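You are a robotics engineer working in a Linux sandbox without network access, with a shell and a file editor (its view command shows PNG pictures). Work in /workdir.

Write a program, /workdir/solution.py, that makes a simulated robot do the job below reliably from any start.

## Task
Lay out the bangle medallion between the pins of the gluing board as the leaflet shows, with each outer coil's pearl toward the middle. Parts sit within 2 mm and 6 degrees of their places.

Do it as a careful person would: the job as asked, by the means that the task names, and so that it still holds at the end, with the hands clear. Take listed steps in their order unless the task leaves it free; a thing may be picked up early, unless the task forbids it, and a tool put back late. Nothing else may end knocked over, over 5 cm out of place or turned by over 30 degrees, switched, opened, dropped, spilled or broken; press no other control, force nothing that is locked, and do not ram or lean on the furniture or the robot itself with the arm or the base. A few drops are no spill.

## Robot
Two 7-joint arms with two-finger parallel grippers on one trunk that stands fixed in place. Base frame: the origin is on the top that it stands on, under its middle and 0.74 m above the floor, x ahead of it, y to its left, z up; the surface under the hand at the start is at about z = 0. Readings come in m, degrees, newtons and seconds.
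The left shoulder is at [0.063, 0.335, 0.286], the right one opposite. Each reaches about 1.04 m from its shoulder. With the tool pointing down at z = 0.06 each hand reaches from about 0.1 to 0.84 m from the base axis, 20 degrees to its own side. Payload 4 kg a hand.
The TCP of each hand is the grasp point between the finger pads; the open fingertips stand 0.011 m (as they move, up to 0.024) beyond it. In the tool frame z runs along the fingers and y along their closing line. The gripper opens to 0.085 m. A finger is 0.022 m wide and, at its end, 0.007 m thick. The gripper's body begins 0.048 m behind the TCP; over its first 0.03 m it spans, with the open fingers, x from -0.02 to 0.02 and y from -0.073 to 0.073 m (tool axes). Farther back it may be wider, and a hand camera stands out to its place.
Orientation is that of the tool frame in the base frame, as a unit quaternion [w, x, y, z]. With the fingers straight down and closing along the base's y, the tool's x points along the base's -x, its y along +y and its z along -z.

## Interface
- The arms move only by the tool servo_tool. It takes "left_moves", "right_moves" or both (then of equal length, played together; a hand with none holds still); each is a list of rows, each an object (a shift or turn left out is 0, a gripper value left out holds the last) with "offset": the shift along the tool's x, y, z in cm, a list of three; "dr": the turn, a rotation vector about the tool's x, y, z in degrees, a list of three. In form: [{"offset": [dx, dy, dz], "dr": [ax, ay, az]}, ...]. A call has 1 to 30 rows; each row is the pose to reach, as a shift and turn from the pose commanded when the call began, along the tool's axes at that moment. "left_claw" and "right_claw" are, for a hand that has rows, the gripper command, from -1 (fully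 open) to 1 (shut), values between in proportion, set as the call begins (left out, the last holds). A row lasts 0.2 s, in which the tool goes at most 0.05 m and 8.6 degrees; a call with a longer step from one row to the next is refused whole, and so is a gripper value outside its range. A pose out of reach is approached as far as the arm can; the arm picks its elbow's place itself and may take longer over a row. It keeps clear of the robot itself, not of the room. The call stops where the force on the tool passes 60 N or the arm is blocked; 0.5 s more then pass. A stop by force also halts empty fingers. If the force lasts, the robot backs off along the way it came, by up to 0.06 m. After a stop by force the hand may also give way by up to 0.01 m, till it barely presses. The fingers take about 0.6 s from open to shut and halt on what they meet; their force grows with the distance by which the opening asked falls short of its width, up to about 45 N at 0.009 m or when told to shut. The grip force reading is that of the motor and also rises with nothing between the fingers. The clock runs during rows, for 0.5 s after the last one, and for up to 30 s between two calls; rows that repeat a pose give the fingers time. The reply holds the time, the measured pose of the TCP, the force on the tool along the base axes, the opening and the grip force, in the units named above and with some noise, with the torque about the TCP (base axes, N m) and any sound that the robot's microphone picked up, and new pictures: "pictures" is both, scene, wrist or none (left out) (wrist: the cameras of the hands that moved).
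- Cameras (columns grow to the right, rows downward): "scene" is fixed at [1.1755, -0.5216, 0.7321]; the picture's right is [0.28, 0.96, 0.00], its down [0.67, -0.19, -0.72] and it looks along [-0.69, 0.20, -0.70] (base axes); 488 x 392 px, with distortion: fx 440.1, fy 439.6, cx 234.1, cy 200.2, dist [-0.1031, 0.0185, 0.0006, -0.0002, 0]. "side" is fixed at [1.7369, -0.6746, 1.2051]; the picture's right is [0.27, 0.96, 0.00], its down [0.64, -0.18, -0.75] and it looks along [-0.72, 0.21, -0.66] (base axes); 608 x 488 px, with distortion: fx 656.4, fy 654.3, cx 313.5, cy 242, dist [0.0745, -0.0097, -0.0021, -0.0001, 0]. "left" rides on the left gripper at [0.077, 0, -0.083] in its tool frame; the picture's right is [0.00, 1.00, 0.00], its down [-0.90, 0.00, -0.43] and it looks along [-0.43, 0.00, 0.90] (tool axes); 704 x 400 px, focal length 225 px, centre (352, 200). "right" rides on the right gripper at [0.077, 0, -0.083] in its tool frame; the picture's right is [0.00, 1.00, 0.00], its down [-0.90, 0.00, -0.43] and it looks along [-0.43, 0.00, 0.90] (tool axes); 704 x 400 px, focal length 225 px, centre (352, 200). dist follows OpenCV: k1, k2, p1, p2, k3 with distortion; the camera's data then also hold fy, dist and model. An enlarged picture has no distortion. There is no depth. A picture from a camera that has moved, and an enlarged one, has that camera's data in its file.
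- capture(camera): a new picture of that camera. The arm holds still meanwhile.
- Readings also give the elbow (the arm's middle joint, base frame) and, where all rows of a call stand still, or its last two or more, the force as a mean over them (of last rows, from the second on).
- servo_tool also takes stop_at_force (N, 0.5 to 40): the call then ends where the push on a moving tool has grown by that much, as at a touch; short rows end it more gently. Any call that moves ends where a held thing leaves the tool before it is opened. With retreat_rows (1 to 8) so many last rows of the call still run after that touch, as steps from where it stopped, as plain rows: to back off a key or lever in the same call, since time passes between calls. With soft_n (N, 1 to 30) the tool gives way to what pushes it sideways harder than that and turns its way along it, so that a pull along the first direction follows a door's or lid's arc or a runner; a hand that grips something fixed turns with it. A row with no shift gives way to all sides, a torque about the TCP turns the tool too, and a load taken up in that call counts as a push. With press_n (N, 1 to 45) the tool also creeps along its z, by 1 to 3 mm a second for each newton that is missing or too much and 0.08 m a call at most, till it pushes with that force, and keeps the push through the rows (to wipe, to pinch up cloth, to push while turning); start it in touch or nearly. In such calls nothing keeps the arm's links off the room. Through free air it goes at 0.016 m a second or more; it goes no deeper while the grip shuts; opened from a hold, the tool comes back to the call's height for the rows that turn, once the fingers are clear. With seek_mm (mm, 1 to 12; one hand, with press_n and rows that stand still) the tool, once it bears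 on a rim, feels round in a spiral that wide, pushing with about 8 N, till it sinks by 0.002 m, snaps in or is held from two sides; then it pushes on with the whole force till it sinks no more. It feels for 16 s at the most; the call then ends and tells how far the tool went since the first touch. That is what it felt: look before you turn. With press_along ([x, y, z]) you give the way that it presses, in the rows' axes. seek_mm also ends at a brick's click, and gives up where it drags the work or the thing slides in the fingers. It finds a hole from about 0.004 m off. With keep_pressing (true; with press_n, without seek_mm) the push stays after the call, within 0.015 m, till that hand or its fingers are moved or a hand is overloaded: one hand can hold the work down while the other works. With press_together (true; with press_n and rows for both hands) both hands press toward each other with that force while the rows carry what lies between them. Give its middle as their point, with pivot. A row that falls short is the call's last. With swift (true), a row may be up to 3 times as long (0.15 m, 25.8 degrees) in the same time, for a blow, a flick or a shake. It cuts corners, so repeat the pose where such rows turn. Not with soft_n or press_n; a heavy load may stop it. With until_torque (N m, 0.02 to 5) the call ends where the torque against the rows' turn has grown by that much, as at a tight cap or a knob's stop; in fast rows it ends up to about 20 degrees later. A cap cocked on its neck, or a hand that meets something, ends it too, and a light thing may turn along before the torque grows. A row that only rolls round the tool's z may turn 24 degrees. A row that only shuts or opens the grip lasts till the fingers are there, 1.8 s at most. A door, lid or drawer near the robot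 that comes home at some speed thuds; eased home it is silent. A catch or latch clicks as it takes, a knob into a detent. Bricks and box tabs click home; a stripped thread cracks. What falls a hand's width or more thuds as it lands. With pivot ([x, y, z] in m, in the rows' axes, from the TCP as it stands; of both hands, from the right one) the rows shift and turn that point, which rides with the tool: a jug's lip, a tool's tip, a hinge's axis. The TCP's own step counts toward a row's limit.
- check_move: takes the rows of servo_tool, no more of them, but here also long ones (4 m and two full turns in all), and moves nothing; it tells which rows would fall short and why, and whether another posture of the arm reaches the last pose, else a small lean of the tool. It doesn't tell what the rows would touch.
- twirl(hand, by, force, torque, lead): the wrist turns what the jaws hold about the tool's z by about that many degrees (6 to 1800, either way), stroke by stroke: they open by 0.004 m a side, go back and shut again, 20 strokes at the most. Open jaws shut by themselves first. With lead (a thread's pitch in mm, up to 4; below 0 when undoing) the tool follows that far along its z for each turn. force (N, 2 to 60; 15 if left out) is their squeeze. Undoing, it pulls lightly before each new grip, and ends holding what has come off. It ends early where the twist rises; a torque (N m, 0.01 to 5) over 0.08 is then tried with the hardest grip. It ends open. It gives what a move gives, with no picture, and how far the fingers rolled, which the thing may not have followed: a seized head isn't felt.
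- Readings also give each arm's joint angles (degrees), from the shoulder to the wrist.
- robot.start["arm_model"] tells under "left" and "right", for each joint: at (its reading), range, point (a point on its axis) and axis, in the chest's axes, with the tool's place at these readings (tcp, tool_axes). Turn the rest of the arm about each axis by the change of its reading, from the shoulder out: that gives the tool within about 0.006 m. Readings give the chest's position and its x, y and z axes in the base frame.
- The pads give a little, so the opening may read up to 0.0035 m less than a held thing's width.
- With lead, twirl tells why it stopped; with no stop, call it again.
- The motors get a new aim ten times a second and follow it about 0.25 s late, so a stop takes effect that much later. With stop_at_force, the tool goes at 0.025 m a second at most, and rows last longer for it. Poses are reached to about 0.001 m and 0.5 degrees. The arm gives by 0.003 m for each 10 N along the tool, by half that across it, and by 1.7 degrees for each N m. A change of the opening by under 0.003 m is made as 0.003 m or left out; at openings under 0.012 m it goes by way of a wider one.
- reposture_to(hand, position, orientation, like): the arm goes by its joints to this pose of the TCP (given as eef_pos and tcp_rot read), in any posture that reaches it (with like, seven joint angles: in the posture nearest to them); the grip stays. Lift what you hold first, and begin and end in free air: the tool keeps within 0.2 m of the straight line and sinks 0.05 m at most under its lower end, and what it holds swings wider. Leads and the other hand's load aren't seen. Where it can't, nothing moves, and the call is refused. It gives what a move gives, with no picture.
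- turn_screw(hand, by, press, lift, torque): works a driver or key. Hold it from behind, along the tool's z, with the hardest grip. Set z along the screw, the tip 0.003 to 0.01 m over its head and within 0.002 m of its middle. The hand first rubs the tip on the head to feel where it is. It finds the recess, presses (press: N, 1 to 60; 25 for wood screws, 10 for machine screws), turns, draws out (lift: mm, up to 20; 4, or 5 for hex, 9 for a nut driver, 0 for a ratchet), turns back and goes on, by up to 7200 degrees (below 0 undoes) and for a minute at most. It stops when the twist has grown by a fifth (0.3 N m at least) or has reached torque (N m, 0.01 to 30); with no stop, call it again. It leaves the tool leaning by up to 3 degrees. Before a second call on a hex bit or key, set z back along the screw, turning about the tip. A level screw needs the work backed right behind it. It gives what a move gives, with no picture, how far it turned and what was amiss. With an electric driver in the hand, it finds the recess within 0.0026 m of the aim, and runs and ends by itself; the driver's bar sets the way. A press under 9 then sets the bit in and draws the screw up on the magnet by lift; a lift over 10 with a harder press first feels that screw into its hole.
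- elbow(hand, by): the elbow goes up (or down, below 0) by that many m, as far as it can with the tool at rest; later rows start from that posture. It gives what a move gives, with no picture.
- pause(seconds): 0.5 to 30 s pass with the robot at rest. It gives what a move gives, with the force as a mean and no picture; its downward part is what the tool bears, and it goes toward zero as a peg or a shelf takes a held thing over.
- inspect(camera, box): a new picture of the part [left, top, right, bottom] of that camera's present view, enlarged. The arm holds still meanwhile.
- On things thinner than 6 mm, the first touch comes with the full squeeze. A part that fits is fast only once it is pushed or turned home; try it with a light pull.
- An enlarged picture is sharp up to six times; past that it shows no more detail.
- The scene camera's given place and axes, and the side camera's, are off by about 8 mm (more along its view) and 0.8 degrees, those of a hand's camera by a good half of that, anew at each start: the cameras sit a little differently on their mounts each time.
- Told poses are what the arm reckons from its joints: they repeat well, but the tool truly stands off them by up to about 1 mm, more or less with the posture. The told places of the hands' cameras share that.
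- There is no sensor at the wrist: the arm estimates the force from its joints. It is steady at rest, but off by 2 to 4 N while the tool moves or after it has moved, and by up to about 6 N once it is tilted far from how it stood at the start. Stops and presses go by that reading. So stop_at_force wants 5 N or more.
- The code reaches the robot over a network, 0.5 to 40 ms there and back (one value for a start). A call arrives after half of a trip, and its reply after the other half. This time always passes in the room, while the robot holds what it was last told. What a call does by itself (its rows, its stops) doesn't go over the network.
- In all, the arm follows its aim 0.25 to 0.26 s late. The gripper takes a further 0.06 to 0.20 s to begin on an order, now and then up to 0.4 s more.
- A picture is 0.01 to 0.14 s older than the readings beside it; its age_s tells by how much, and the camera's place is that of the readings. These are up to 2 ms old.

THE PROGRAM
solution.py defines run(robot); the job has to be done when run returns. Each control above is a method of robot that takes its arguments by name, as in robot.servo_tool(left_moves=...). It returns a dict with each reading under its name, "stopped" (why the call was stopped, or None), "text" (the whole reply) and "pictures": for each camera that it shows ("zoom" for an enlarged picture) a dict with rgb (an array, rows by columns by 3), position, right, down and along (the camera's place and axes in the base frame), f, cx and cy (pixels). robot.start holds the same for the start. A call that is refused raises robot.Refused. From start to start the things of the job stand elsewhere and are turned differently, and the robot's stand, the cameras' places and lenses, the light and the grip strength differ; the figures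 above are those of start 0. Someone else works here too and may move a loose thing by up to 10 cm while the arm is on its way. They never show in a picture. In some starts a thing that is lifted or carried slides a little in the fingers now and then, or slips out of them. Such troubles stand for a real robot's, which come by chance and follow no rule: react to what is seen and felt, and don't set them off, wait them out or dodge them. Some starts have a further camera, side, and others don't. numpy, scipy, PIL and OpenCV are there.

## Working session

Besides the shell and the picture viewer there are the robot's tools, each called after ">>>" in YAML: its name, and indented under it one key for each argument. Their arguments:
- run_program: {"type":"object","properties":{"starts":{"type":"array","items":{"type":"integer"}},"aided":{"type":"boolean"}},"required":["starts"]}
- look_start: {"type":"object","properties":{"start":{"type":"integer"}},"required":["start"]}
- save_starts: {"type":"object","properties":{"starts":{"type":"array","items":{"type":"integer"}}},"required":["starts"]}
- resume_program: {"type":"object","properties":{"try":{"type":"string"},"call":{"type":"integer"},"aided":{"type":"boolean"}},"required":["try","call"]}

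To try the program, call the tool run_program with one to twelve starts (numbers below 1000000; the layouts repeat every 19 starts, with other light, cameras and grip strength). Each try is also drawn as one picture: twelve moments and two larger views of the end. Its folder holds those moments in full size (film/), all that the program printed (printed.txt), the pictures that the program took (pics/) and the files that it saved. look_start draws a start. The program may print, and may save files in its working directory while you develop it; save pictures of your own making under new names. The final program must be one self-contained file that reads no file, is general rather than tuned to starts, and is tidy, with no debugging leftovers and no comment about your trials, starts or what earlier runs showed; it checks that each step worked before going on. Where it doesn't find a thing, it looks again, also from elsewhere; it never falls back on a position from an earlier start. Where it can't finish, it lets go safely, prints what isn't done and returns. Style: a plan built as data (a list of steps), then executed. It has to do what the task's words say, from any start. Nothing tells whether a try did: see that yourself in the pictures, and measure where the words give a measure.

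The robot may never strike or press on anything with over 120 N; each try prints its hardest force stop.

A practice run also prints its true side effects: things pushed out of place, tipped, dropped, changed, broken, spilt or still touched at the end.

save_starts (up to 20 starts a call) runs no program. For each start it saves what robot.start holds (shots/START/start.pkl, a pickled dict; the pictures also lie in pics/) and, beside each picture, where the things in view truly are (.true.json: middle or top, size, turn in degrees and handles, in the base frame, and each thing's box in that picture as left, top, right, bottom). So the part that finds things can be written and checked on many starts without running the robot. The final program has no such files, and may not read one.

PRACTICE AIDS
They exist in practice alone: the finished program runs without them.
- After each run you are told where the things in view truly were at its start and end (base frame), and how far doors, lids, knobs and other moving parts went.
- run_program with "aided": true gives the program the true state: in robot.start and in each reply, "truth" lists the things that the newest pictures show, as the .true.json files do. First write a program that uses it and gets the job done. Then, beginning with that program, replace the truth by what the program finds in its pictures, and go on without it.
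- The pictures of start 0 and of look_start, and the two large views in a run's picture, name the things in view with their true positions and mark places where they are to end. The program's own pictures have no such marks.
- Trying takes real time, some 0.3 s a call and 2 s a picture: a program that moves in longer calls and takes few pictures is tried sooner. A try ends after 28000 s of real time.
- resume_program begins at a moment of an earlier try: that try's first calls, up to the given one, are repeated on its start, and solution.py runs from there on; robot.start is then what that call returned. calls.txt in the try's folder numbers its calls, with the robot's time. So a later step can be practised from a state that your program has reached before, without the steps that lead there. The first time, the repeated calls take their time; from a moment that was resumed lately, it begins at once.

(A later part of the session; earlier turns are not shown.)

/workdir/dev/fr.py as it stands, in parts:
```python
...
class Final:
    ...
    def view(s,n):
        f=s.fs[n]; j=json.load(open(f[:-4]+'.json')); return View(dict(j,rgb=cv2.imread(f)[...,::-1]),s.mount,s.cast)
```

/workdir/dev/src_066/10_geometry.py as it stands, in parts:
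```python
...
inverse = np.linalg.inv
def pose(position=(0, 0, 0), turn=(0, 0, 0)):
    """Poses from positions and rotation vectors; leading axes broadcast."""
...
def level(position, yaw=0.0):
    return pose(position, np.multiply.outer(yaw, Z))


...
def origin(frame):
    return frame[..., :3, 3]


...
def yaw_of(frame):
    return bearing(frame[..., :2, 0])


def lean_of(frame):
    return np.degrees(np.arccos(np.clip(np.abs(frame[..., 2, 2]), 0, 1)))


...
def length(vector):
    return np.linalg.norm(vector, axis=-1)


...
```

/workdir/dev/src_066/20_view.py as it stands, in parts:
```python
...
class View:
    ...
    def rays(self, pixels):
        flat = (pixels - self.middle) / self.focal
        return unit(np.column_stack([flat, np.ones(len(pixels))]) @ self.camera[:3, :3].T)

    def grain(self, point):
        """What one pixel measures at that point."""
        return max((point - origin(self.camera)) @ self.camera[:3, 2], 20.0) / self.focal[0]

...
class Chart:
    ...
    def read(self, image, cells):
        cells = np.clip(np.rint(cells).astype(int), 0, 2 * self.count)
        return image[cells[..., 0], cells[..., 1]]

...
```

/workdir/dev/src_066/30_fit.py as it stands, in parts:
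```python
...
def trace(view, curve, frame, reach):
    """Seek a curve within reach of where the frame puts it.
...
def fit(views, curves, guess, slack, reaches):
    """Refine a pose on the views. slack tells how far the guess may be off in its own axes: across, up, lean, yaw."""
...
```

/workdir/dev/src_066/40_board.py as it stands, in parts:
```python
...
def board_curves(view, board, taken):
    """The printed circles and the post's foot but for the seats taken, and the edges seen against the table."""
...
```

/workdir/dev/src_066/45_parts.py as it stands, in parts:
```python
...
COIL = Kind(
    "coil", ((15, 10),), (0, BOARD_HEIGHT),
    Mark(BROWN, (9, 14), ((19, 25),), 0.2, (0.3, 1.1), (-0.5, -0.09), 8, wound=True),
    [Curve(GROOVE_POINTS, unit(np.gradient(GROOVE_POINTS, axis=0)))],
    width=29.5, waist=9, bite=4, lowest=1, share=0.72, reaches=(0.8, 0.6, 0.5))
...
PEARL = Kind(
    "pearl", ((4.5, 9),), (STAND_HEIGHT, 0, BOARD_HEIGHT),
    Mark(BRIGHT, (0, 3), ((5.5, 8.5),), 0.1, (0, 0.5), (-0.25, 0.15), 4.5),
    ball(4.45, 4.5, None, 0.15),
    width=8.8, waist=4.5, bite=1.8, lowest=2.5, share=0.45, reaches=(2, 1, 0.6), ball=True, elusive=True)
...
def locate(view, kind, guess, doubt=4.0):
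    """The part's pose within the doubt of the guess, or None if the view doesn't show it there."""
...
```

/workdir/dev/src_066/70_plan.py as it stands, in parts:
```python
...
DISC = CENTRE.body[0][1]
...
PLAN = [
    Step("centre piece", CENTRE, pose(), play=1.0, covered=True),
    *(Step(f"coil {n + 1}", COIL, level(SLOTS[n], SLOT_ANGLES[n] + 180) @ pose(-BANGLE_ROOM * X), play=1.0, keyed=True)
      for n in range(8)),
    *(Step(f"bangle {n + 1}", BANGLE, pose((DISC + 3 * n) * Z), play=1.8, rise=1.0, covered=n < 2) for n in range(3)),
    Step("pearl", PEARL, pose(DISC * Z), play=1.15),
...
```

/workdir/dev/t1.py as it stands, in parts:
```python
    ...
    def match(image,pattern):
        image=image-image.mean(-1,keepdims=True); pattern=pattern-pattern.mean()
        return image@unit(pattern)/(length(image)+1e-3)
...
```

```bash
cd /workdir/dev; cat sub.py env.py fr.py build.sh x15.py hook.py; echo ------; cat t110.py t111.py t102.py t103.py
```

```text
def sub(f,a,b):
    f='/workdir/src/'+f; s=open(f).read(); assert s.count(a)==1,(f,s.count(a),a); open(f,'w').write(s.replace(a,b))
def cut(f,a,b,new):
    f='/workdir/src/'+f; s=open(f).read(); assert s.count(a)==1,(f,s.count(a),a); i=s.index(a); j=s.index(b,i+1); open(f,'w').write(s[:i]+new+s[j:])
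import sys,time,pickle,json,glob
for _f in sorted(glob.glob('/workdir/src/*.py')): exec(compile(open(_f).read(),_f,'exec'))
from ut import load,sheet
np.set_printoptions(precision=2,suppress=True,linewidth=170)
def six(T): return np.r_[origin(T),turn_of(T)]
def overlay(view,curves,frame,col=(0,255,255),im=None):
    im=view.rgb.copy() if im is None else im
    for c in curves:
        P=apply(frame,c.points); P=P+c.swell*unit(np.cross(c.tangents@frame[:3,:3].T,origin(view.camera)-P))
        for u in view.pixels(P): cv2.circle(im,tuple(int(x) for x in np.rint(u*8)),8,col,-1,cv2.LINE_AA,3)
    return im
def views(run,only=None):
    d='/workdir/runs/'+run
    out=[]
    fs=sorted((f for f in glob.glob(d+'/pics/*.png') if not f.split('/')[-1].startswith('000')),key=lambda f:int(f.split('/')[-1].split('_')[0]))
    E=pickle.load(open(d+'/views.pkl','rb'))
    if len(fs)!=len(E): print('pics',len(fs),'views',len(E))
    for n,e in enumerate(E):
        if only and not only(n,e): out.append(None); continue
        t=e['told']; v=View(dict(rgb=cv2.imread(fs[n])[...,::-1] if len(fs)==len(E) else cv2.imdecode(e['png'],1),position=origin(t)/1000,right=t[:3,0],down=t[:3,1],along=t[:3,2],f=e['focal'][0],cx=e['middle'][0],cy=e['middle'][1]),e['mount'],e['cast'])
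        v.e=e; v.tag=e['tag']; out.append(v)
    return out
def truth(s):
    T={}
    for f in sorted(glob.glob(f'/workdir/shots/{s%19}/pics/*.true.json')):
        for t in json.load(open(f))['things']: T[(t['name'],tuple(t['centre']))]=t
    return [(t['name'],1000*np.array(t['centre']),t['yaw']) for t in T.values()]
from env import *
class Final:
    def __init__(s,run,guess):
        s.d='/workdir/runs/'+run
        s.fs={int(f.split('/')[-1].split('_')[0]):f for f in glob.glob(s.d+'/pics/*.png') if not f.split('/')[-1].startswith('000')}
        s.ns=sorted(s.fs); s.mount=np.eye(4); s.cast=0.0; s.board=guess; S=[]
        for n in [n for n in s.ns if 'zoom' in s.fs[n]][:5]:
            v=s.view(n); f=refit_board(v,s.board)
            if f.count>120:
                S.append((v.told,inverse(v.camera)@f.frame)); s.mount,s.board=solve_mount(S)
                patch=apply(f.frame,lattice(*[np.arange(-20,21,4)]*2,[0])); c=np.nanmedian(v.colours(patch[None])[0],0); s.cast=s.cast+c-c.mean()-CREAM
        print('cal',len(S),six(s.mount),origin(s.board),yaw_of(s.board))
    def view(s,n):
        f=s.fs[n]; j=json.load(open(f[:-4]+'.json')); return View(dict(j,rgb=cv2.imread(f)[...,::-1]),s.mount,s.cast)
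#!/bin/bash
# build.sh final | dev [extra.py]
cd /workdir
if [ "$1" = final ]; then printf '%s\n' "$(cat src/*.py)" > solution.py; else cat src/*.py $2 dev/hook.py > solution.py; fi
python -m py_compile solution.py && wc -l solution.py


def run(robot):
    job = Job(robot); arm = job.arm = Arm(robot, 'left')
    arm.mount, arm.cast = pose((-3.81, -3.42, -9.93), (0.06, -0.25, 0.26)), np.array([-0.02, -0.01, 0.04])
    arm.home = np.array([-20, 25, -18, 86, 8, 71, 85.])
    job.board = level((521.6, 425.8, 18), -44.85); job.laid = list(PLAN[:12]); job.leaflet = (level((695, 278, 0), 138), 19)
    job.loose = [Part(PEARL, level((431, 317, 12)), True), Part(RING, level((439, 596, 0))), Part(POMPOM, level((537, 212, 0)))]
    job.stands = [level((431, 317, 0))]
    job.look_over_board()
    for step in PLAN[12:]:
        job.work(step, LAYING)
    for _ in range(2):
        if job.review():
            break
    job.retire()
    print([s.name for s in job.doubtful])


# ---- development hooks (not part of the final program)
import pickle as _pickle, time as _time, sys as _sys, traceback as _tb
_LOG=[]; _TXT=[]; _J=[None]; _STEP=['']; _TRUTH=[None]; _QUIET=[0]; _SETTLE=[]
_NAMES={'centre piece':'pink centre piece','coil':'pearl coil','bangle':'thin bangle','pearl':'loose pearl','hanging ring':'hanging ring','pompom':'tight pompom'}
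class _Proxy:
    def __init__(s,r): s._r=r; s.n=0
    def __getattr__(s,k):
        f=getattr(s._r,k)
        if k=='elbow':
            def g(**kw):
                a=_J[0].arm; t0,e0,T0=a.reply['time'],a.reading('elbow'),a.tool; s.n+=1; r=f(**kw); sd=kw['hand']
                _say('    elbow',(1000*e0).round(),'->',(1000*np.array(r[sd+'_elbow'])).round(),'dt %.1f'%(r['time']-t0),'tool moved',(1000*np.array(r[sd+'_eef_pos'])-origin(T0)).round(1),r['stopped'],'q',np.round(r[sd+'_joint angles'])); return r
            return g
        if k in ('servo_tool','inspect','capture'):
            def g(**kw):
                s.n+=1; r=f(**kw)
                if k!='servo_tool': _TRUTH[0]=r.get('truth')
                return r
            return g
        return f
def _say(*a): _TXT.append(' '.join(str(x) for x in a))
def _six(T): return np.r_[origin(T),turn_of(T)].round(2)
def _hd(a,T): return 'p%s h%.0f tw%.0f lean%.0f wr%.0f'%(origin(T).round(1),wrapped(heading_of(T)),a.twist_of(T),lean_of(T),length(a.wrist_of(T)))
def _things():
    t=_TRUTH[0]
    return (t.get('things',[]) if isinstance(t,dict) else t) or []
def _vs(kind,fr):
    c=[t for t in _things() if t['name']==_NAMES[kind.name] or (kind is PEARL and 'pearl' in t['name'] and 'coil' not in t['name'] and 'stand' not in t['name'])]
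    if not c: return ''
    t=min(c,key=lambda t:length(1000*np.array(t['centre'])-origin(fr)))
    return 'TRUTH d%s z%.0f'%((origin(fr)[:2]-1000*np.array(t['centre'][:2])).round(1),origin(fr)[2]-1000*t['foot_top_z'][0])+(' dyaw %.1f'%wrapped(yaw_of(fr)-180-t['yaw']) if kind is COIL else '')+(' tilt %s'%t['tilt'] if t['tilt'] else '')
_look=Arm.look
def _logged(self,centre=None,radius=0.0):
    v=_look(self,centre,radius); f=_sys._getframe(1); j=_J[0]
    if f.f_code.co_name=='behold': f=f.f_back
    v.index=len(_LOG)
    _LOG.append(dict(tag=f.f_code.co_name,step=_STEP[0],told=v.told,focal=v.focal,middle=v.middle,mount=v.mount,cast=self.cast,png=cv2.imencode('.jpg',v.rgb,[1,90])[1],tool=self.tool,opening=self.opening,centre=centre,side=self.side,time=self.reply['time'],q=self.reading('joint angles'),board=j and j.board,fits=[],held=j and j.held and j.held.frame,truth=_things()))
    _say('  view',v.index,f.f_code.co_name,'c%d t%.0f'%(self.robot.n,self.reply['time']),_hd(self,self.tool),'q',self.reading('joint angles').round().astype(int),'F',self.reading('wrist_force'),'op %.1f/%.0f'%(self.opening,self.reading('gripper_force')))
    return v
Arm.look=_logged
_locate=locate
def locate(view,kind,guess,*a,**k):
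    r=_locate(view,kind,guess,*a,**k)
    _LOG[view.index]['fits'].append(dict(kind=kind.name,guess=guess,frame=r and r.frame,share=r and r.share))
    if r or not _QUIET[0]: _say('    locate',kind.name,*(('at',origin(r.frame).round(1),'yaw %.1f lean %.1f'%(yaw_of(r.frame),lean_of(r.frame)),'moved',origin(r.frame-guess).round(1),'%.1f'%wrapped(yaw_of(r.frame)-yaw_of(guess)),'share %.2f/%d'%(r.share,r.count),_vs(kind,r.frame)) if r else ('NONE',)))
    return r
_fit=fit
def fit(*a):
    r=_fit(*a)
    if _sys._getframe(1).f_code.co_name=='check_board': _say('    board',origin(r.frame).round(2),'%.2f'%yaw_of(r.frame),'share %.2f/%d'%(r.share,r.count))
    return r
_refit=refit_board
def refit_board(*a):
    r=_refit(*a); _say('    refit',origin(r.frame).round(2),'%.2f'%yaw_of(r.frame),'share %.2f/%d'%(r.share,r.count)); return r
def _wrap(cls,name,after,quiet=0):
    f=getattr(cls,name)
    def g(self,*a,**k):
        t=_time.process_time(); _QUIET[0]+=quiet
        try: r=f(self,*a,**k)
        except Setback as e: _say('!!',name,e); raise
        finally: _QUIET[0]-=quiet
        after(self,r,a,_time.process_time()-t); return r
    g.__name__=name; setattr(cls,name,g)
_wrap(Job,'choose_grip',lambda j,r,a,t:_say('  grip',_hd(j.arm,r[0]),'op',r[1],'held',origin(inverse(r[0])@a[1].frame).round(1),'cpu %.1f'%t))
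_wrap(Job,'make_out',lambda j,r,a,t:_say('    made out',r and _six(r.frame),'cpu %.1f'%t),1)
_wrap(Job,'check_hold',lambda j,r,a,t:_say('    held',origin(j.held.frame).round(1)))
_wrap(Job,'calibrate',lambda j,r,a,t:_say('mount',_six(j.arm.mount),'board',origin(j.board).round(2),'%.2f'%yaw_of(j.board),'cast',j.arm.cast))
_wrap(Job,'survey',lambda j,r,a,t:_say('survey cpu %.1f'%t,' '.join('%s(%d,%d,%d)'%(p.kind.name[:2],*origin(p.frame).round()) for p in j.loose),'leaflet',j.leaflet and (_six(j.leaflet[0]).round().tolist(),round(j.leaflet[1])),'rests',len(j.rests)))
_wrap(Job,'recover',lambda j,r,a,t:_say('  recovered'))
_wrap(Job,'pick',lambda j,r,a,t:_say('    picked op %.1f/%.0f'%(j.arm.opening,j.arm.reading('gripper_force')),origin(j.held.frame).round(1)))
_wrap(Job,'place',lambda j,r,a,t:None)
_wrap(Job,'find',lambda j,r,a,t:None)
_wrap(Arm,'lower',lambda m,r,a,t:_say('    lower',r,'err',origin(m.tool-a[0]).round(1),'F',m.reading('wrist_force')))
_follow=Arm.follow
def _fl(self,poses,opening=None,**o):
    before=self.tool; r=_follow(self,poses,opening,**o)
    _SETTLE.append((before,poses[-1],self.tool,len(poses),_sys._getframe(2).f_code.co_name,self.reading('joint angles')))
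    if not r: _say('    STOPPED',self.reply['stopped'],_hd(self,self.tool),'goal',_hd(self,poses[-1]),'q',self.reading('joint angles').round(),'F',self.reading('wrist_force'))
    return r
Arm.follow=_fl
_seated=seated
def seated(step,board,frame,*al):
    r=_seated(step,board,frame,*al); m=inverse(board@step.seat)@frame; _say('  seated',step.name,r,origin(m).round(1),'lean %.1f'%lean_of(m),'yaw %.1f'%yaw_of(m) if step.keyed else ''); return r
_work=Job.work
def _l(self,step,strict):
    _STEP[0]=step.name; _say('==',step.name); return _work(self,step,strict)
Job.work=_l
_review=Job.review
def _r(self):
    _STEP[0]='review'; _say('== review'); return _review(self)
Job.review=_r
_init=Job.__init__
def _i(self,*a): _J[0]=self; _init(self,*a)
Job.__init__=_i
_run=run
def run(robot):
    np.set_printoptions(precision=2,suppress=True,linewidth=250)
    t=_time.time(); del _LOG[:],_TXT[:],_SETTLE[:]
    try: _run(_Proxy(robot))
    except Exception: _say(_tb.format_exc()); print(_tb.format_exc()[-600:])
    finally:
        _pickle.dump(_LOG,open('views.pkl','wb')); _pickle.dump(_SETTLE,open('moves.pkl','wb')); open('trace.txt','w').write('\n'.join(_TXT)+'\n'); print('real %.0f s, %d pictures'%(_time.time()-t,len(_LOG)))
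------
from env import *
run,a,b=sys.argv[1],int(sys.argv[2]),int(sys.argv[3]); cols=int(sys.argv[4]) if len(sys.argv)>4 else 5; step=int(sys.argv[5]) if len(sys.argv)>5 else 1
d='/workdir/runs/'+run
fs=sorted(glob.glob(d+'/pics/*.png'),key=lambda f:int(f.split('/')[-1].split('_')[0]))
T={int(l.split()[0]):float(l.split()[1]) for l in open(d+'/calls.txt') if l.split()[0].isdigit()}
L=[]; w=1500//cols; h=w*400//704
for f in [f for f in fs if a<=int(f.split('/')[-1].split('_')[0])<=b][::step]:
    n=int(f.split('/')[-1].split('_')[0]); im=cv2.resize(cv2.imread(f),(w,h),interpolation=cv2.INTER_AREA)
    cv2.putText(im,'%d t%.0f'%(n,T.get(n,0)),(3,14),0,0.5,(0,0,255),2); L.append(im)
while len(L)%cols: L.append(0*L[0])
cv2.imwrite('a.png',np.vstack([np.hstack(L[i:i+cols]) for i in range(0,len(L),cols)])); print(len(L))
from env import *
run=sys.argv[1]; cols=int(sys.argv[2]); ns=[int(x) for x in sys.argv[3:]]
d='/workdir/runs/'+run
L=[]; w=1500//cols; h=w*400//704
for n in ns:
    f=glob.glob(d+'/pics/%03d_*.png'%n)[0]; im=cv2.resize(cv2.imread(f),(w,h),interpolation=cv2.INTER_AREA)
    cv2.putText(im,'%d'%n,(3,14),0,0.5,(0,0,255),2); L.append(im)
while len(L)%cols: L.append(0*L[0])
cv2.imwrite('a.png',np.vstack([np.hstack(L[i:i+cols]) for i in range(0,len(L),cols)]))
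import numpy as np
# end truth of run 054 (mm, deg): board | centre | 8 coils (x,y,yaw) | 3 bangles | pearl | ring | pompom
D={91:"497 -451|496 -451|545 -451 1,497 -402 88,531 -485 -44,462 -417 135,496 -499 -88,531 -417 47,462 -486 -138,448 -451 -180|496 -451,497 -451,497 -451|497 -451|434 -514|557 -391",
96:"497 -451|497 -451|545 -451 1,531 -486 -45,496 -500 -91,531 -417 46,462 -485 -136,462 -416 134,496 -403 89,447 -451 180|497 -451,496 -451,496 -451|497 -452|433 -514|557 -391",
97:"496 -451|496 -451|545 -451 1,531 -416 46,532 -487 -44,496 -402 92,462 -486 -137,447 -451 180,496 -500 -91,462 -416 133|496 -452,496 -450,497 -451|497 -452|434 -514|557 -390",
98:"496 -451|496 -451|545 -451 0,531 -416 46,496 -500 -89,531 -486 -45,461 -486 -137,462 -416 134,497 -402 90,448 -451 -179|496 -451,496 -452,497 -451|497 -452|434 -514|558 -391",
99:"497 -451|497 -451|545 -450 -1,462 -416 134,532 -486 -44,497 -402 92,462 -486 -135,531 -416 48,497 -500 -91,448 -451 180|497 -452,496 -452,497 -450|497 -451|434 -513|556 -391",
100:"521 425|521 424|522 473 87,520 376 -91,556 460 45,487 459 135,571 425 0,487 391 -136,556 390 -47,473 424 179|522 425,522 425,521 425|521 424|584 362|461 486",
101:"532 -486|531 -486|566 -521 -43,498 -451 134,533 -536 -89,581 -485 -1,497 -521 -136,567 -451 45,532 -437 90,482 -486 -179|533 -485,532 -486,532 -485|532 -487|469 -549|593 -426",
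102:"497 -451|497 -450|546 -450 4,532 -416 44,531 -486 -44,462 -416 135,462 -485 -137,448 -450 180,497 -401 90,497 -499 -89|496 -450,497 -450,497 -451|497 -451|434 -514|558 -390",
103:"487 461|486 461|486 510 92,486 412 -90,535 461 0,521 496 45,522 426 -47,452 426 -137,437 461 178,452 496 136|487 462,487 460,487 460|486 461|549 399|426 522",
104:"497 -451|497 -451|531 -416 49,546 -451 2,496 -501 -91,531 -486 -43,448 -452 -179,496 -402 90,462 -486 -138,462 -416 135|497 -451,497 -450,497 -452|496 -450|433 -514|556 -391",
105:"497 -451|497 -451|531 -416 46,448 -450 180,545 -451 1,532 -485 -44,462 -485 -136,496 -402 90,496 -500 -91,462 -416 135|497 -451,496 -450,497 -451|497 -452|434 -513|557 -390",
106:"497 -451|496 -452|531 -416 45,447 -451 180,496 -500 -90,546 -451 -2,461 -486 -136,497 -402 93,532 -486 -45,462 -416 134|496 -451,498 -451,496 -451|497 -452|434 -514|557 -390"}
u=lambda a:np.array([np.cos(np.radians(a)),np.sin(np.radians(a))])
for s,t in D.items():
    b,c,co,ba,pe,ri,po=[np.array([[float(x) for x in r.split()] for r in g.split(',')]) for g in t.split('|')]
    b=b[0]; post=-135 if b[1]<0 else -45; n=lambda v:np.linalg.norm(v,axis=-1).max()
    ang=np.round(np.degrees(np.arctan2(*(co[:,:2]-b).T[::-1]))/45)*45
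    print(s,'slots',len(set(ang%360)),'centre %.1f coil %.1f yaw %.0f bangle %.1f pearl %.1f ring %.1f pompom %.1f'%(n(c-b),n(co[:,:2]-b-49.1*u(ang).T),np.abs((co[:,2]-ang+180)%360-180).max(),n(ba-b),n(pe-b),n(ri-b-88.9*u(post)),n(po-b+85.6*u(post))))
from env import *
def pic(f):
    j=json.load(open(f[:-4]+'.json')); return View(dict(j,rgb=cv2.imread(f)[...,::-1]))
tiles=[]
for s in [91]+list(range(96,107)):
    fs=sorted(glob.glob(f'/workdir/runs/054_start{s}/pics/*.png'),key=lambda f:int(f.split('/')[-1].split('_')[0]))
    c={100:(521.5,425),103:(486.6,461),101:(532,-486)}.get(s,(496.5,-451)); c=np.array([*c,25.])
    best=None
    for f in fs[-32:]:
        v=pic(f); P=c+np.vstack([66*toward(np.arange(0,360,30.)),[0,0,0]]); u=v.pixels(P)
        inside=((u>0)&(u<[704,400])).all(1).sum(); down=unit(origin(v.camera)-c)[2]
        sc=inside+3*down
        if best is None or sc>=best[0]: best=(sc,v,u[-1])
    im=cv2.resize(best[1].rgb,(528,300),interpolation=cv2.INTER_AREA).copy()
    cv2.putText(im,str(s),(5,22),0,0.7,(0,0,255),2); tiles.append(im)
cv2.imwrite('a.png',np.vstack([np.hstack(tiles[i:i+3]) for i in range(0,12,3)])[...,::-1])
fs=sorted(glob.glob('/workdir/runs/054_start96/pics/*.png'),key=lambda f:int(f.split('/')[-1].split('_')[0]))
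L=[cv2.resize(cv2.imread(f),(528,300),interpolation=cv2.INTER_AREA) for f in fs[-14:-2]]
cv2.imwrite('b.png',np.vstack([np.hstack(L[i:i+3]) for i in range(0,12,3)]))
```

```bash
cd /workdir; cat runs/066_start130/printed.txt; sed -n 295,350p runs/066_start130/calls.txt | cut -c1-200; ls runs/066_start130; cat runs/066_start128/printed.txt
```

```text
coil 1: the arm stopped short (stopped in row 1 (right hand): the held thing left the tool; the commanded pose is now the measured one).
coil 8: it is no longer where it was.
coil 8: the fingers closed on nothing.
coil 8: it is no longer where it was.
coil 8: it is no longer where it was.
coil 8: it is no longer where it was.
coil 8: it is no longer where it was.
coil 8: it is no longer where it was.
coil 8: it is no longer where it was.
coil 8: it is no longer where it was.
coil 8: it is no longer where it was.
Stopping: the coil 8 can't be laid.
Not done, or not seen to be: coil 8, bangle 1, bangle 2, bangle 3, pearl, hanging ring, pompom.
295 402.3 s servo_tool
296 404.8 s servo_tool
297 406.9 s servo_tool
298 408.5 s elbow
299 408.6 s inspect
300 409.6 s servo_tool
301 410.6 s servo_tool
302 412.4 s servo_tool
303 412.4 s inspect
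304 414.0 s servo_tool
305 414.0 s inspect
306 430.4 s servo_tool
307 430.5 s inspect
308 431.5 s servo_tool
309 433.1 s servo_tool
310 433.8 s servo_tool
311 434.5 s servo_tool
312 435.3 s servo_tool
313 436.0 s servo_tool
314 436.8 s servo_tool
315 437.5 s servo_tool
316 439.1 s servo_tool
317 440.4 s servo_tool
318 442.0 s servo_tool
319 442.9 s servo_tool
320 444.1 s servo_tool
321 445.7 s servo_tool
322 445.8 s inspect
323 447.1 s servo_tool
324 448.9 s servo_tool
325 448.9 s capture
326 449.0 s inspect
327 450.2 s servo_tool
328 450.2 s capture
329 450.3 s inspect
330 453.4 s servo_tool
331 456.1 s servo_tool
332 456.2 s capture
333 456.2 s inspect
334 457.5 s servo_tool
335 457.6 s capture
336 457.6 s inspect
337 465.3 s servo_tool
338 465.4 s inspect
339 479.6 s servo_tool
340 479.6 s inspect
341 480.7 s servo_tool
342 481.6 s servo_tool
343 483.4 s servo_tool
344 483.5 s inspect
345 484.6 s servo_tool
346 487.4 s servo_tool
347 487.4 s capture
348 487.4 s inspect
349 488.8 s servo_tool
350 488.8 s capture
calls.txt
film
film.png
pics
printed.txt
solution.py
coil 4: it doesn't lie on its seat yet.
coil 5: it doesn't lie on its seat yet.
bangle 1: it doesn't lie on its seat yet.
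The medallion is laid out.
```

```bash
cd /workdir/dev; ls ../runs/066_start130/pics | wc -l; python t111.py 066_start130 3 299 303 305 307 322 329 336 338 340 344 348 356 2>&1 | tail -3; ls ../runs/066_start130/pics | sed -n 55,100p | tr '\n' ' '
```

```text
406
    f=glob.glob(d+'/pics/%03d_*.png'%n)[0]; im=cv2.resize(cv2.imread(f),(w,h),interpolation=cv2.INTER_AREA)
      ~~~~~~~~~~~~~~~~~~~~~~~~~~~~~~~~~^^^
IndexError: list index out of range
061_zoom.json 061_zoom.png 063_zoom.json 063_zoom.png 065_zoom.json 065_zoom.png 068_zoom.json 068_zoom.png 075_zoom.json 075_zoom.png 076_zoom.json 076_zoom.png 084_zoom.json 084_zoom.png 090_zoom.json 090_zoom.png 091_zoom.json 091_zoom.png 094_zoom.json 094_zoom.png 096_zoom.json 096_zoom.png 109_zoom.json 109_zoom.png 111_zoom.json 111_zoom.png 114_zoom.json 114_zoom.png 117_zoom.json 117_zoom.png 122_right.json 122_right.png 123_zoom.json 123_zoom.png 126_right.json 126_right.png 128_zoom.json 128_zoom.png 131_right.json 131_right.png 132_zoom.json 132_zoom.png 134_right.json 134_right.png 135_zoom.json 135_zoom.png 
```

```bash
cd /workdir/dev; ls ../runs/066_start130/pics/*.png | xargs -n1 basename | sort -n | awk -F_ '$1>=290 && $1<=420' | tr '\n' ' '; python t110.py 066_start130 296 365 4 1
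```

```text
298_zoom.png 299_zoom.png 306_zoom.png 309_zoom.png 310_zoom.png 314_right.png 315_zoom.png 318_right.png 319_zoom.png 322_right.png 323_zoom.png 325_right.png 326_zoom.png 329_zoom.png 335_zoom.png 339_zoom.png 341_zoom.png 344_zoom.png 359_zoom.png 362_right.png 363_zoom.png 365_right.png 366_zoom.png 370_right.png 371_zoom.png 373_right.png 374_zoom.png 376_zoom.png 379_zoom.png 383_zoom.png 386_right.png 387_zoom.png 389_right.png 390_zoom.png 393_right.png 394_zoom.png 396_right.png 397_zoom.png 400_zoom.png 402_zoom.png 406_zoom.png 410_right.png 411_zoom.png 413_right.png 414_zoom.png 418_right.png 419_zoom.png 24
```

View /workdir/dev/a.png

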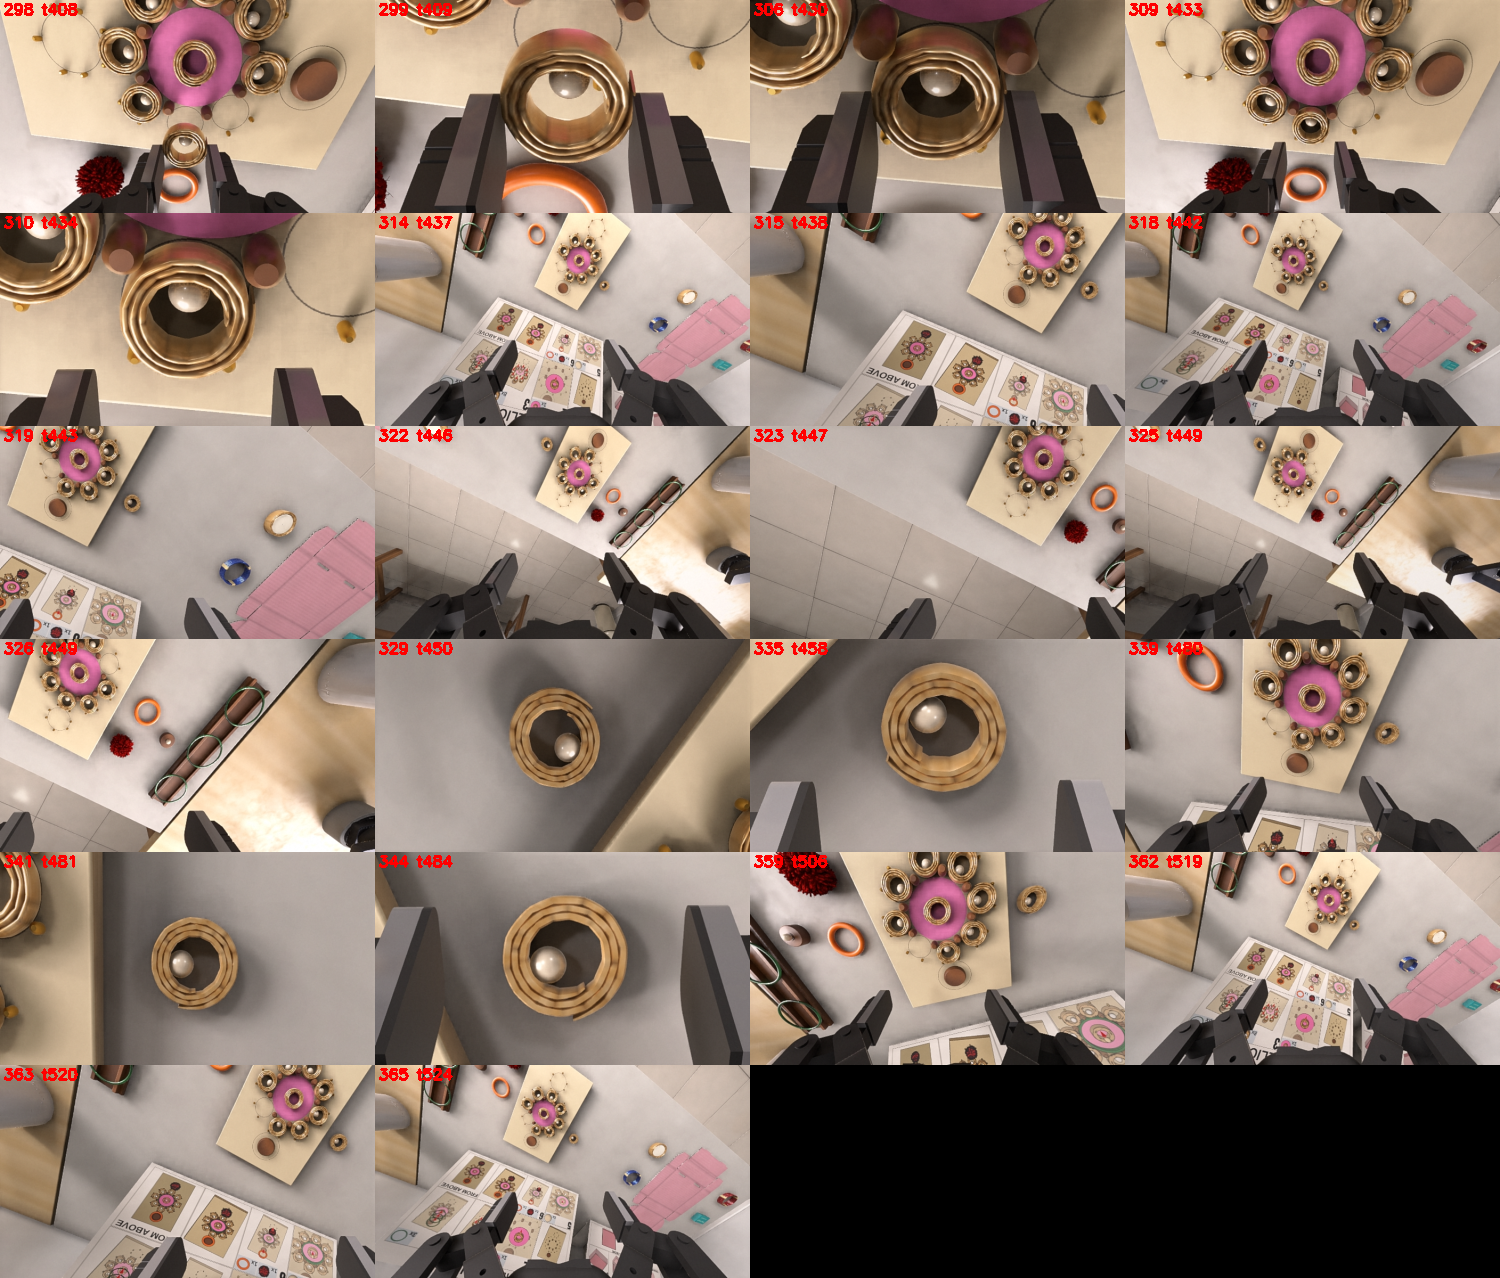

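```bash
cd /workdir/dev; cat > t120.py <<'E'
from fr import *
F=Final('066_start130', level((496.5,-451,18),-135))
MIRROR=np.diag([1.,-1,1,1])
def centre(v,z=5):
    r=v.rays(np.array([[352.,200.]]))[0]; e=origin(v.camera); return e+r*(z-e[2])/r[2]
for n in [n for n in F.ns if 326<n<560 and 'zoom' in F.fs[n]]:
    v=F.view(n)
    if v.focal[0]<560: continue
    c=centre(v); g=level([*c[:2],0]); out=[]
    for M in (np.eye(4),MIRROR):
        t=time.time()
        k=replace(COIL)
        f=None
        COILs=COIL.share
        object.__setattr__(COIL,'share',0.1); f=locate(v,COIL,g@M,14); object.__setattr__(COIL,'share',COILs)
        out.append(f and '%s yaw %.0f lean %.0f share %.2f'%(origin(f.frame).round(1),yaw_of(f.frame),lean_of(f.frame),f.share))
    print(n,int(v.focal[0]),out,'%.2f'%(time.time()-t))
E
python t120.py
```

```text
cal 5 [ 2.32  1.39  0.38 -0.3   0.14  0.11] [ 496.99 -450.33   17.86] -134.72502420459782
329 815 ['[ 563.5 -542.9    0.6] yaw 38 lean 0 share 0.58', '[ 564.5 -542.9    0.5] yaw 140 lean 0 share 0.98'] 0.12
335 1341 ['[ 564.7 -542.4    0.9] yaw -81 lean 0 share 0.73', '[ 564.9 -542.8    1.1] yaw 139 lean 0 share 1.00'] 0.12
341 816 ['[ 564.2 -542.7    0.6] yaw -79 lean 0 share 0.71', '[ 564.4 -543.1    0.8] yaw 140 lean 0 share 1.00'] 0.11
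344 1351 ['[ 563.5 -543.8    1.1] yaw 40 lean 0 share 0.58', '[ 564.5 -543.8    0.9] yaw 140 lean 0 share 1.00'] 0.11
376 823 ['[ 564.4 -543.     0.9] yaw 103 lean 0 share 0.64', '[ 564.3 -543.     0.6] yaw 140 lean 0 share 1.00'] 0.11
379 1341 ['[ 563.6 -543.5    0.9] yaw 38 lean 0 share 0.59', '[ 564.7 -543.5    0.9] yaw 141 lean 0 share 1.00'] 0.11
400 824 ['[ 564.5 -542.9    0.7] yaw 103 lean 0 share 0.64', '[ 564.5 -542.9    0.5] yaw 140 lean 0 share 1.00'] 0.11
402 1341 ['[ 563.8 -544.     1.3] yaw 37 lean 0 share 0.60', '[ 564.8 -543.9    1. ] yaw 140 lean 0 share 0.99'] 0.11
424 815 ['[ 564.6 -542.9    0.7] yaw 101 lean 0 share 0.64', '[ 564.6 -542.9    0.6] yaw 140 lean 0 share 1.00'] 0.11
430 1341 ['[ 564.8 -542.5    0.6] yaw -81 lean 0 share 0.70', '[ 565.  -542.8    1. ] yaw 139 lean 0 share 0.99'] 0.11
451 815 ['[ 563.6 -543.1    0.7] yaw 40 lean 0 share 0.58', '[ 564.6 -543.1    0.6] yaw 140 lean 0 share 1.00'] 0.11
455 1351 ['[ 564.5 -542.2    0.7] yaw -81 lean 0 share 0.73', '[ 564.7 -542.6    1. ] yaw 139 lean 0 share 0.99'] 0.11
476 816 ['[ 563.4 -542.7    0.7] yaw 39 lean 0 share 0.58', '[ 564.4 -542.7    0.7] yaw 140 lean 0 share 0.99'] 0.12
482 1341 ['[ 564.8 -542.2    0.5] yaw -81 lean 0 share 0.69', '[ 565.  -542.6    0.8] yaw 139 lean 0 share 1.00'] 0.11
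502 816 ['[ 563.3 -543.     0.7] yaw 41 lean 0 share 0.60', '[ 564.3 -543.     0.5] yaw 140 lean 0 share 0.99'] 0.11
508 1341 ['[ 564.6 -542.4    1. ] yaw -81 lean 0 share 0.72', '[ 564.8 -542.8    1.1] yaw 139 lean 0 share 0.99'] 0.11
529 819 ['[ 563.4 -542.9    0.9] yaw 40 lean 0 share 0.58', '[ 564.4 -542.9    0.8] yaw 140 lean 0 share 0.99'] 0.11
535 1351 ['[ 565.  -542.5    0.6] yaw -82 lean 0 share 0.69', '[ 565.2 -542.8    0.8] yaw 139 lean 0 share 1.00'] 0.12
556 816 ['[ 563.4 -542.8    0.5] yaw 40 lean 0 share 0.58', '[ 564.3 -542.8    0.4] yaw 140 lean 0 share 1.00'] 0.11
```

```bash
cd /workdir/dev; cat ../runs/066_start134/printed.txt; ls ../runs/066_start134/pics/*.png | xargs -n1 basename | sort -n | tail -75 | tr '\n' ' '; ls t11*.py; cat cb.py | head -40
```

```text
pearl: it doesn't lie on its seat yet.
pompom: the board isn't where it was.
pompom: the board's marks can't be made out.
pompom: the board's marks can't be made out.
pompom: the board's marks can't be made out.
pompom: the board's marks can't be made out.
pompom: the board's marks can't be made out.
pompom: the board's marks can't be made out.
The medallion is laid out.
571_zoom.png 573_right.png 575_zoom.png 577_right.png 581_zoom.png 583_right.png 585_zoom.png 587_right.png 592_zoom.png 594_right.png 596_zoom.png 598_right.png 602_zoom.png 604_right.png 606_zoom.png 608_right.png 612_zoom.png 616_right.png 617_zoom.png 620_right.png 621_zoom.png 624_right.png 625_zoom.png 627_right.png 628_zoom.png 630_zoom.png 631_zoom.png 632_zoom.png 634_zoom.png 647_zoom.png 655_zoom.png 656_zoom.png 658_zoom.png 660_zoom.png 661_zoom.png 662_zoom.png 664_zoom.png 665_zoom.png 666_zoom.png 668_zoom.png 669_zoom.png 670_zoom.png 672_zoom.png 673_zoom.png 674_zoom.png 676_zoom.png 677_zoom.png 678_zoom.png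 680_zoom.png 681_zoom.png 682_zoom.png 684_zoom.png 685_zoom.png 686_zoom.png 688_zoom.png 689_zoom.png 690_zoom.png 692_zoom.png 694_zoom.png 695_zoom.png 698_zoom.png 699_zoom.png 701_zoom.png 702_zoom.png 703_zoom.png 705_zoom.png 706_zoom.png 707_zoom.png 709_zoom.png 710_zoom.png 711_zoom.png 714_zoom.png 720_zoom.png 727_zoom.png 728_zoom.png t11.py
t110.py
t111.py
t112.py
t113.py
t114.py
t115.py
t116.py
t117.py
t118.py
from env import *
C=pickle.load(open('/workdir/dev/cb.pkl','rb'))
def vw(e,file=None):
    t=e['told']; return View(dict(rgb=cv2.imread(file or e['file'])[...,::-1],position=origin(t)/1000,right=t[:3,0],down=t[:3,1],along=t[:3,2],f=e['focal'][0],cx=e['middle'][0],cy=e['middle'][1]),e['mount'],e['cast'])
def pin_curves(view,board,r=3.9,z=10,half=100,tone=RED,contrast=0.1,blur=0.0,count=12):
    eye=origin(inverse(board)@view.camera); out=[]
    away=bearing(THICK_PINS-eye)[:,None]+np.linspace(-half,half,count)
    return [Curve(np.repeat(THICK_PINS+z*Z,count,0),toward(away.ravel()+90),tone,contrast,1,r,blur=blur)]
```

```bash
cd /workdir/dev; python t111.py 066_start134 3 569 571 575 581 612 630 631 634 655 694 714 727 2>&1 | tail -1;  ls ../runs/066_start134/pics/*.png | xargs -n1 basename | sort -n | tail -100 | head -26 | tr '\n' ' '
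```

```text
IndexError: list index out of range
521_zoom.png 523_zoom.png 524_zoom.png 525_zoom.png 527_zoom.png 529_zoom.png 530_zoom.png 534_zoom.png 535_zoom.png 537_zoom.png 538_zoom.png 539_zoom.png 541_zoom.png 542_zoom.png 543_zoom.png 545_zoom.png 546_zoom.png 550_zoom.png 552_right.png 554_zoom.png 556_right.png 560_zoom.png 562_right.png 565_zoom.png 567_right.png 571_zoom.png 
```

```bash
cd /workdir/dev; python t111.py 066_start134 3 545 550 554 560 565 571 612 630 631 634 694 727 2>&1 | tail -1
```

```text
(no output)
```

View /workdir/dev/a.png

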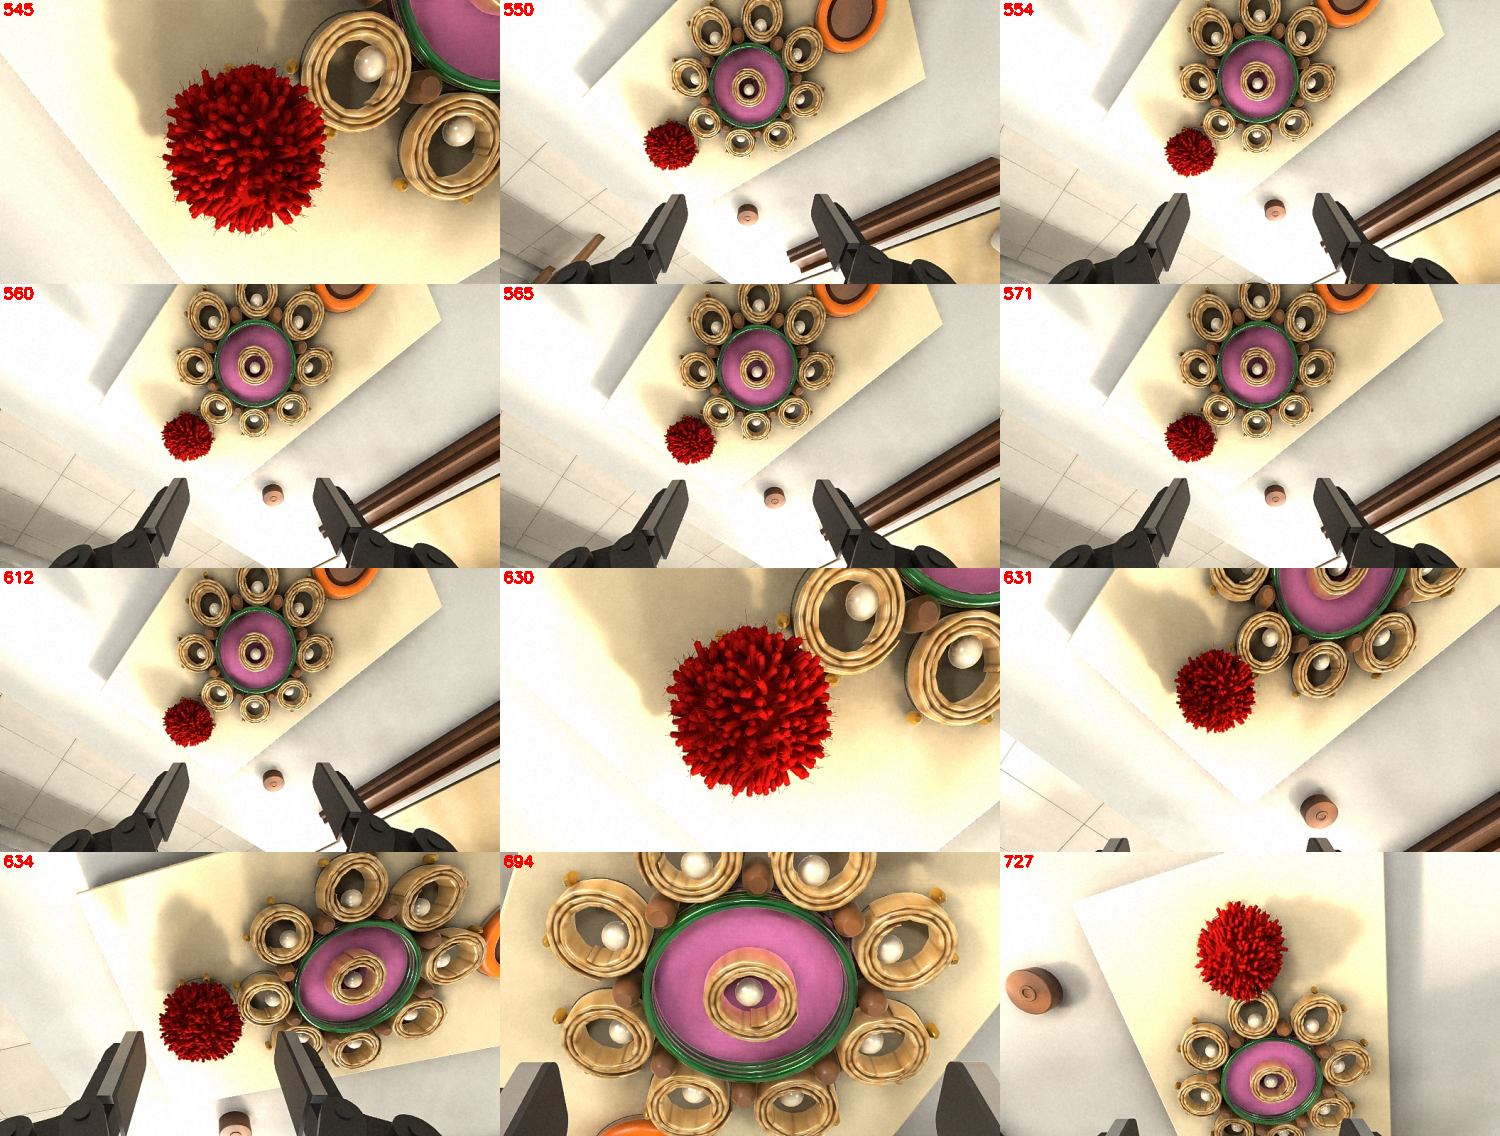

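```bash
cd /workdir; python - <<'E'
import glob,re,numpy as np
S=[]
for f in sorted(glob.glob('runs/0[4-6]*/trace.txt')):
    L=open(f).read().split('\n'); step=''; prev=None
    for i,l in enumerate(L):
        if l.startswith('=='): step=l
        m=re.match(r'\s+board \[(.*?)\] (\S+) share',l)
        if m: prev=np.array(m.group(1).split(),float)
        m=re.match(r'\s+refit \[(.*?)\] (\S+) share (\S+)/(\d+)',l)
        if m and 'look_down_at' in L[i-1] and prev is not None:
            p=np.array(m.group(1).split(),float); S.append((f.split('/')[1],step,float(m.group(3)),int(m.group(4)),np.linalg.norm((p-prev)[:2]),p[2]-prev[2]))
R=[s for s in S if 'review' in s[1]]
print(len(S),len(R))
print('review share',np.percentile([s[2] for s in R],[0,5,10,25,50,75]),'jump',np.percentile([s[4] for s in R],[50,75,90,95,100]))
O=[s for s in S if 'review' not in s[1]]
print('other share',np.percentile([s[2] for s in O],[0,5,10,25,50,75]),'jump',np.percentile([s[4] for s in O],[50,75,90,95,100]))
for s in S:
    if s[2]<0.6 or s[4]>1.3: print(s)
E
```

```text
53 3
review share [0.91  0.918 0.926 0.95  0.99  0.99 ] jump [0.84214013 1.18944497 1.39782788 1.46728885 1.53674982]
other share [0.66 0.68 0.68 0.69 0.72 0.82] jump [0.46301554 0.87540287 1.31528779 1.45631744 1.93093242]
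('044_start84', '== pompom', 0.69, 343, np.float64(1.9309324172533917), np.float64(-0.10999999999999943))
('053_start84', '== pompom', 0.73, 321, np.float64(1.450310311623045), np.float64(0.7600000000000016))
('053_start84', '== pompom', 0.7, 313, np.float64(1.4612323566086722), np.float64(0.5))
('053_start84', '== pompom', 0.72, 316, np.float64(1.4000357138302206), np.float64(-0.03999999999999915))
('053_start84', '== pompom', 0.73, 323, np.float64(1.3058713566045028), np.float64(-0.21999999999999886))
('053_start84', '== pompom', 0.72, 318, np.float64(1.7274258305351642), np.float64(-0.6999999999999993))
('053_start84', '== pompom', 0.72, 319, np.float64(1.3014222988715445), np.float64(0.07000000000000028))
('056_start110', '== review', 0.99, 130, np.float64(1.536749816983862), np.float64(0.25))
```

```bash
cd /workdir/dev; cat > t121.py <<'E'
from fr import *
run=sys.argv[1]
g={5:level((522,425.6,18),-45),8:level((486.6,461,18),-45),18:level((486.6,461,18),-45),6:level((531.6,-486.4,18),-135)}.get(int(run.split('start')[1])%19,level((496.5,-451,18),-135))
F=Final(run,g); board=F.board; taken=[s.seat for s in PLAN]
def centre(v,z):
    r=v.rays(np.array([[352.,200.]]))[0]; e=origin(v.camera); return e+r*(z-e[2])/r[2]
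for n in F.ns:
    if 'zoom' not in F.fs[n] or n<int(sys.argv[2]): continue
    v=F.view(n); c=origin(inverse(board)@pose(centre(v,22)))
    rad=200*v.grain(origin(board))
    if length(c[:2])>15: continue
    if rad>60:
        f=fit([v],board_curves(v,board,taken),board,(1.5,.7,.15,.7),(2.5,1.5,1,.7))
        if f.share>0.2: board=level(origin(f.frame),yaw_of(f.frame))
        print(n,'board',origin(f.frame).round(2),'%.2f'%f.share, 'eye',(origin(v.camera)-origin(board)).round())
    else:
        f=locate(v,PEARL,board@pose(DISC*Z))
        print(n,'  rad %.0f'%rad,'pearl',f and ((origin(f.frame)-origin(board)).round(2),'%.2f'%f.share),'eye',(origin(v.camera)-origin(board)).round())
E
python t121.py 066_start128 440
```

```text
cal 5 [ 2.86  1.25 -4.4  -0.41  0.1   0.11] [ 496.97 -450.37   17.72] -135.25951781698086
444   rad 47 pearl None eye [ 30.  78. 154.]
445 board [ 497.2  -449.87   17.5 ] 0.84 eye [ 30.  77. 155.]
448   rad 47 pearl None eye [-18. -82. 154.]
449 board [ 496.96 -451.06   17.98] 0.86 eye [-18. -81. 153.]
461 board [ 497.01 -451.4    18.07] 0.77 eye [ -2. -77. 145.]
467   rad 21 pearl (array([0.67, 6.23, 1.22]), '0.69') eye [ -2. -76. 125.]
470 board [ 497.15 -451.23   17.74] 0.74 eye [ -3. -77. 142.]
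471   rad 24 pearl (array([ 0.07, -0.66,  1.2 ]), '0.85') eye [ -3. -77. 142.]
576   rad 57 pearl (array([-0.12, -0.38,  1.21]), '0.64') eye [ 71.  -1. 159.]
578   rad 47 pearl (array([-0.31, -0.95,  1.21]), '0.96') eye [ 30.  77. 155.]
579 board [ 497.04 -450.09   17.68] 0.83 eye [ 30.  76. 155.]
582   rad 47 pearl (array([ 0.12, -1.52,  1.2 ]), '0.79') eye [-18. -81. 154.]
583 board [ 496.91 -451.03   18.03] 0.77 eye [-18. -80. 154.]
585   rad 27 pearl (array([-0.1 , -0.3 ,  1.21]), '0.94') eye [ -4.  -9. 170.]
586 board [ 496.57 -450.52   17.63] 0.99 eye [ -3. -10. 170.]
587   rad 23 pearl (array([ 0.02, -1.33,  1.21]), '0.90') eye [ -3. -10. 170.]
```

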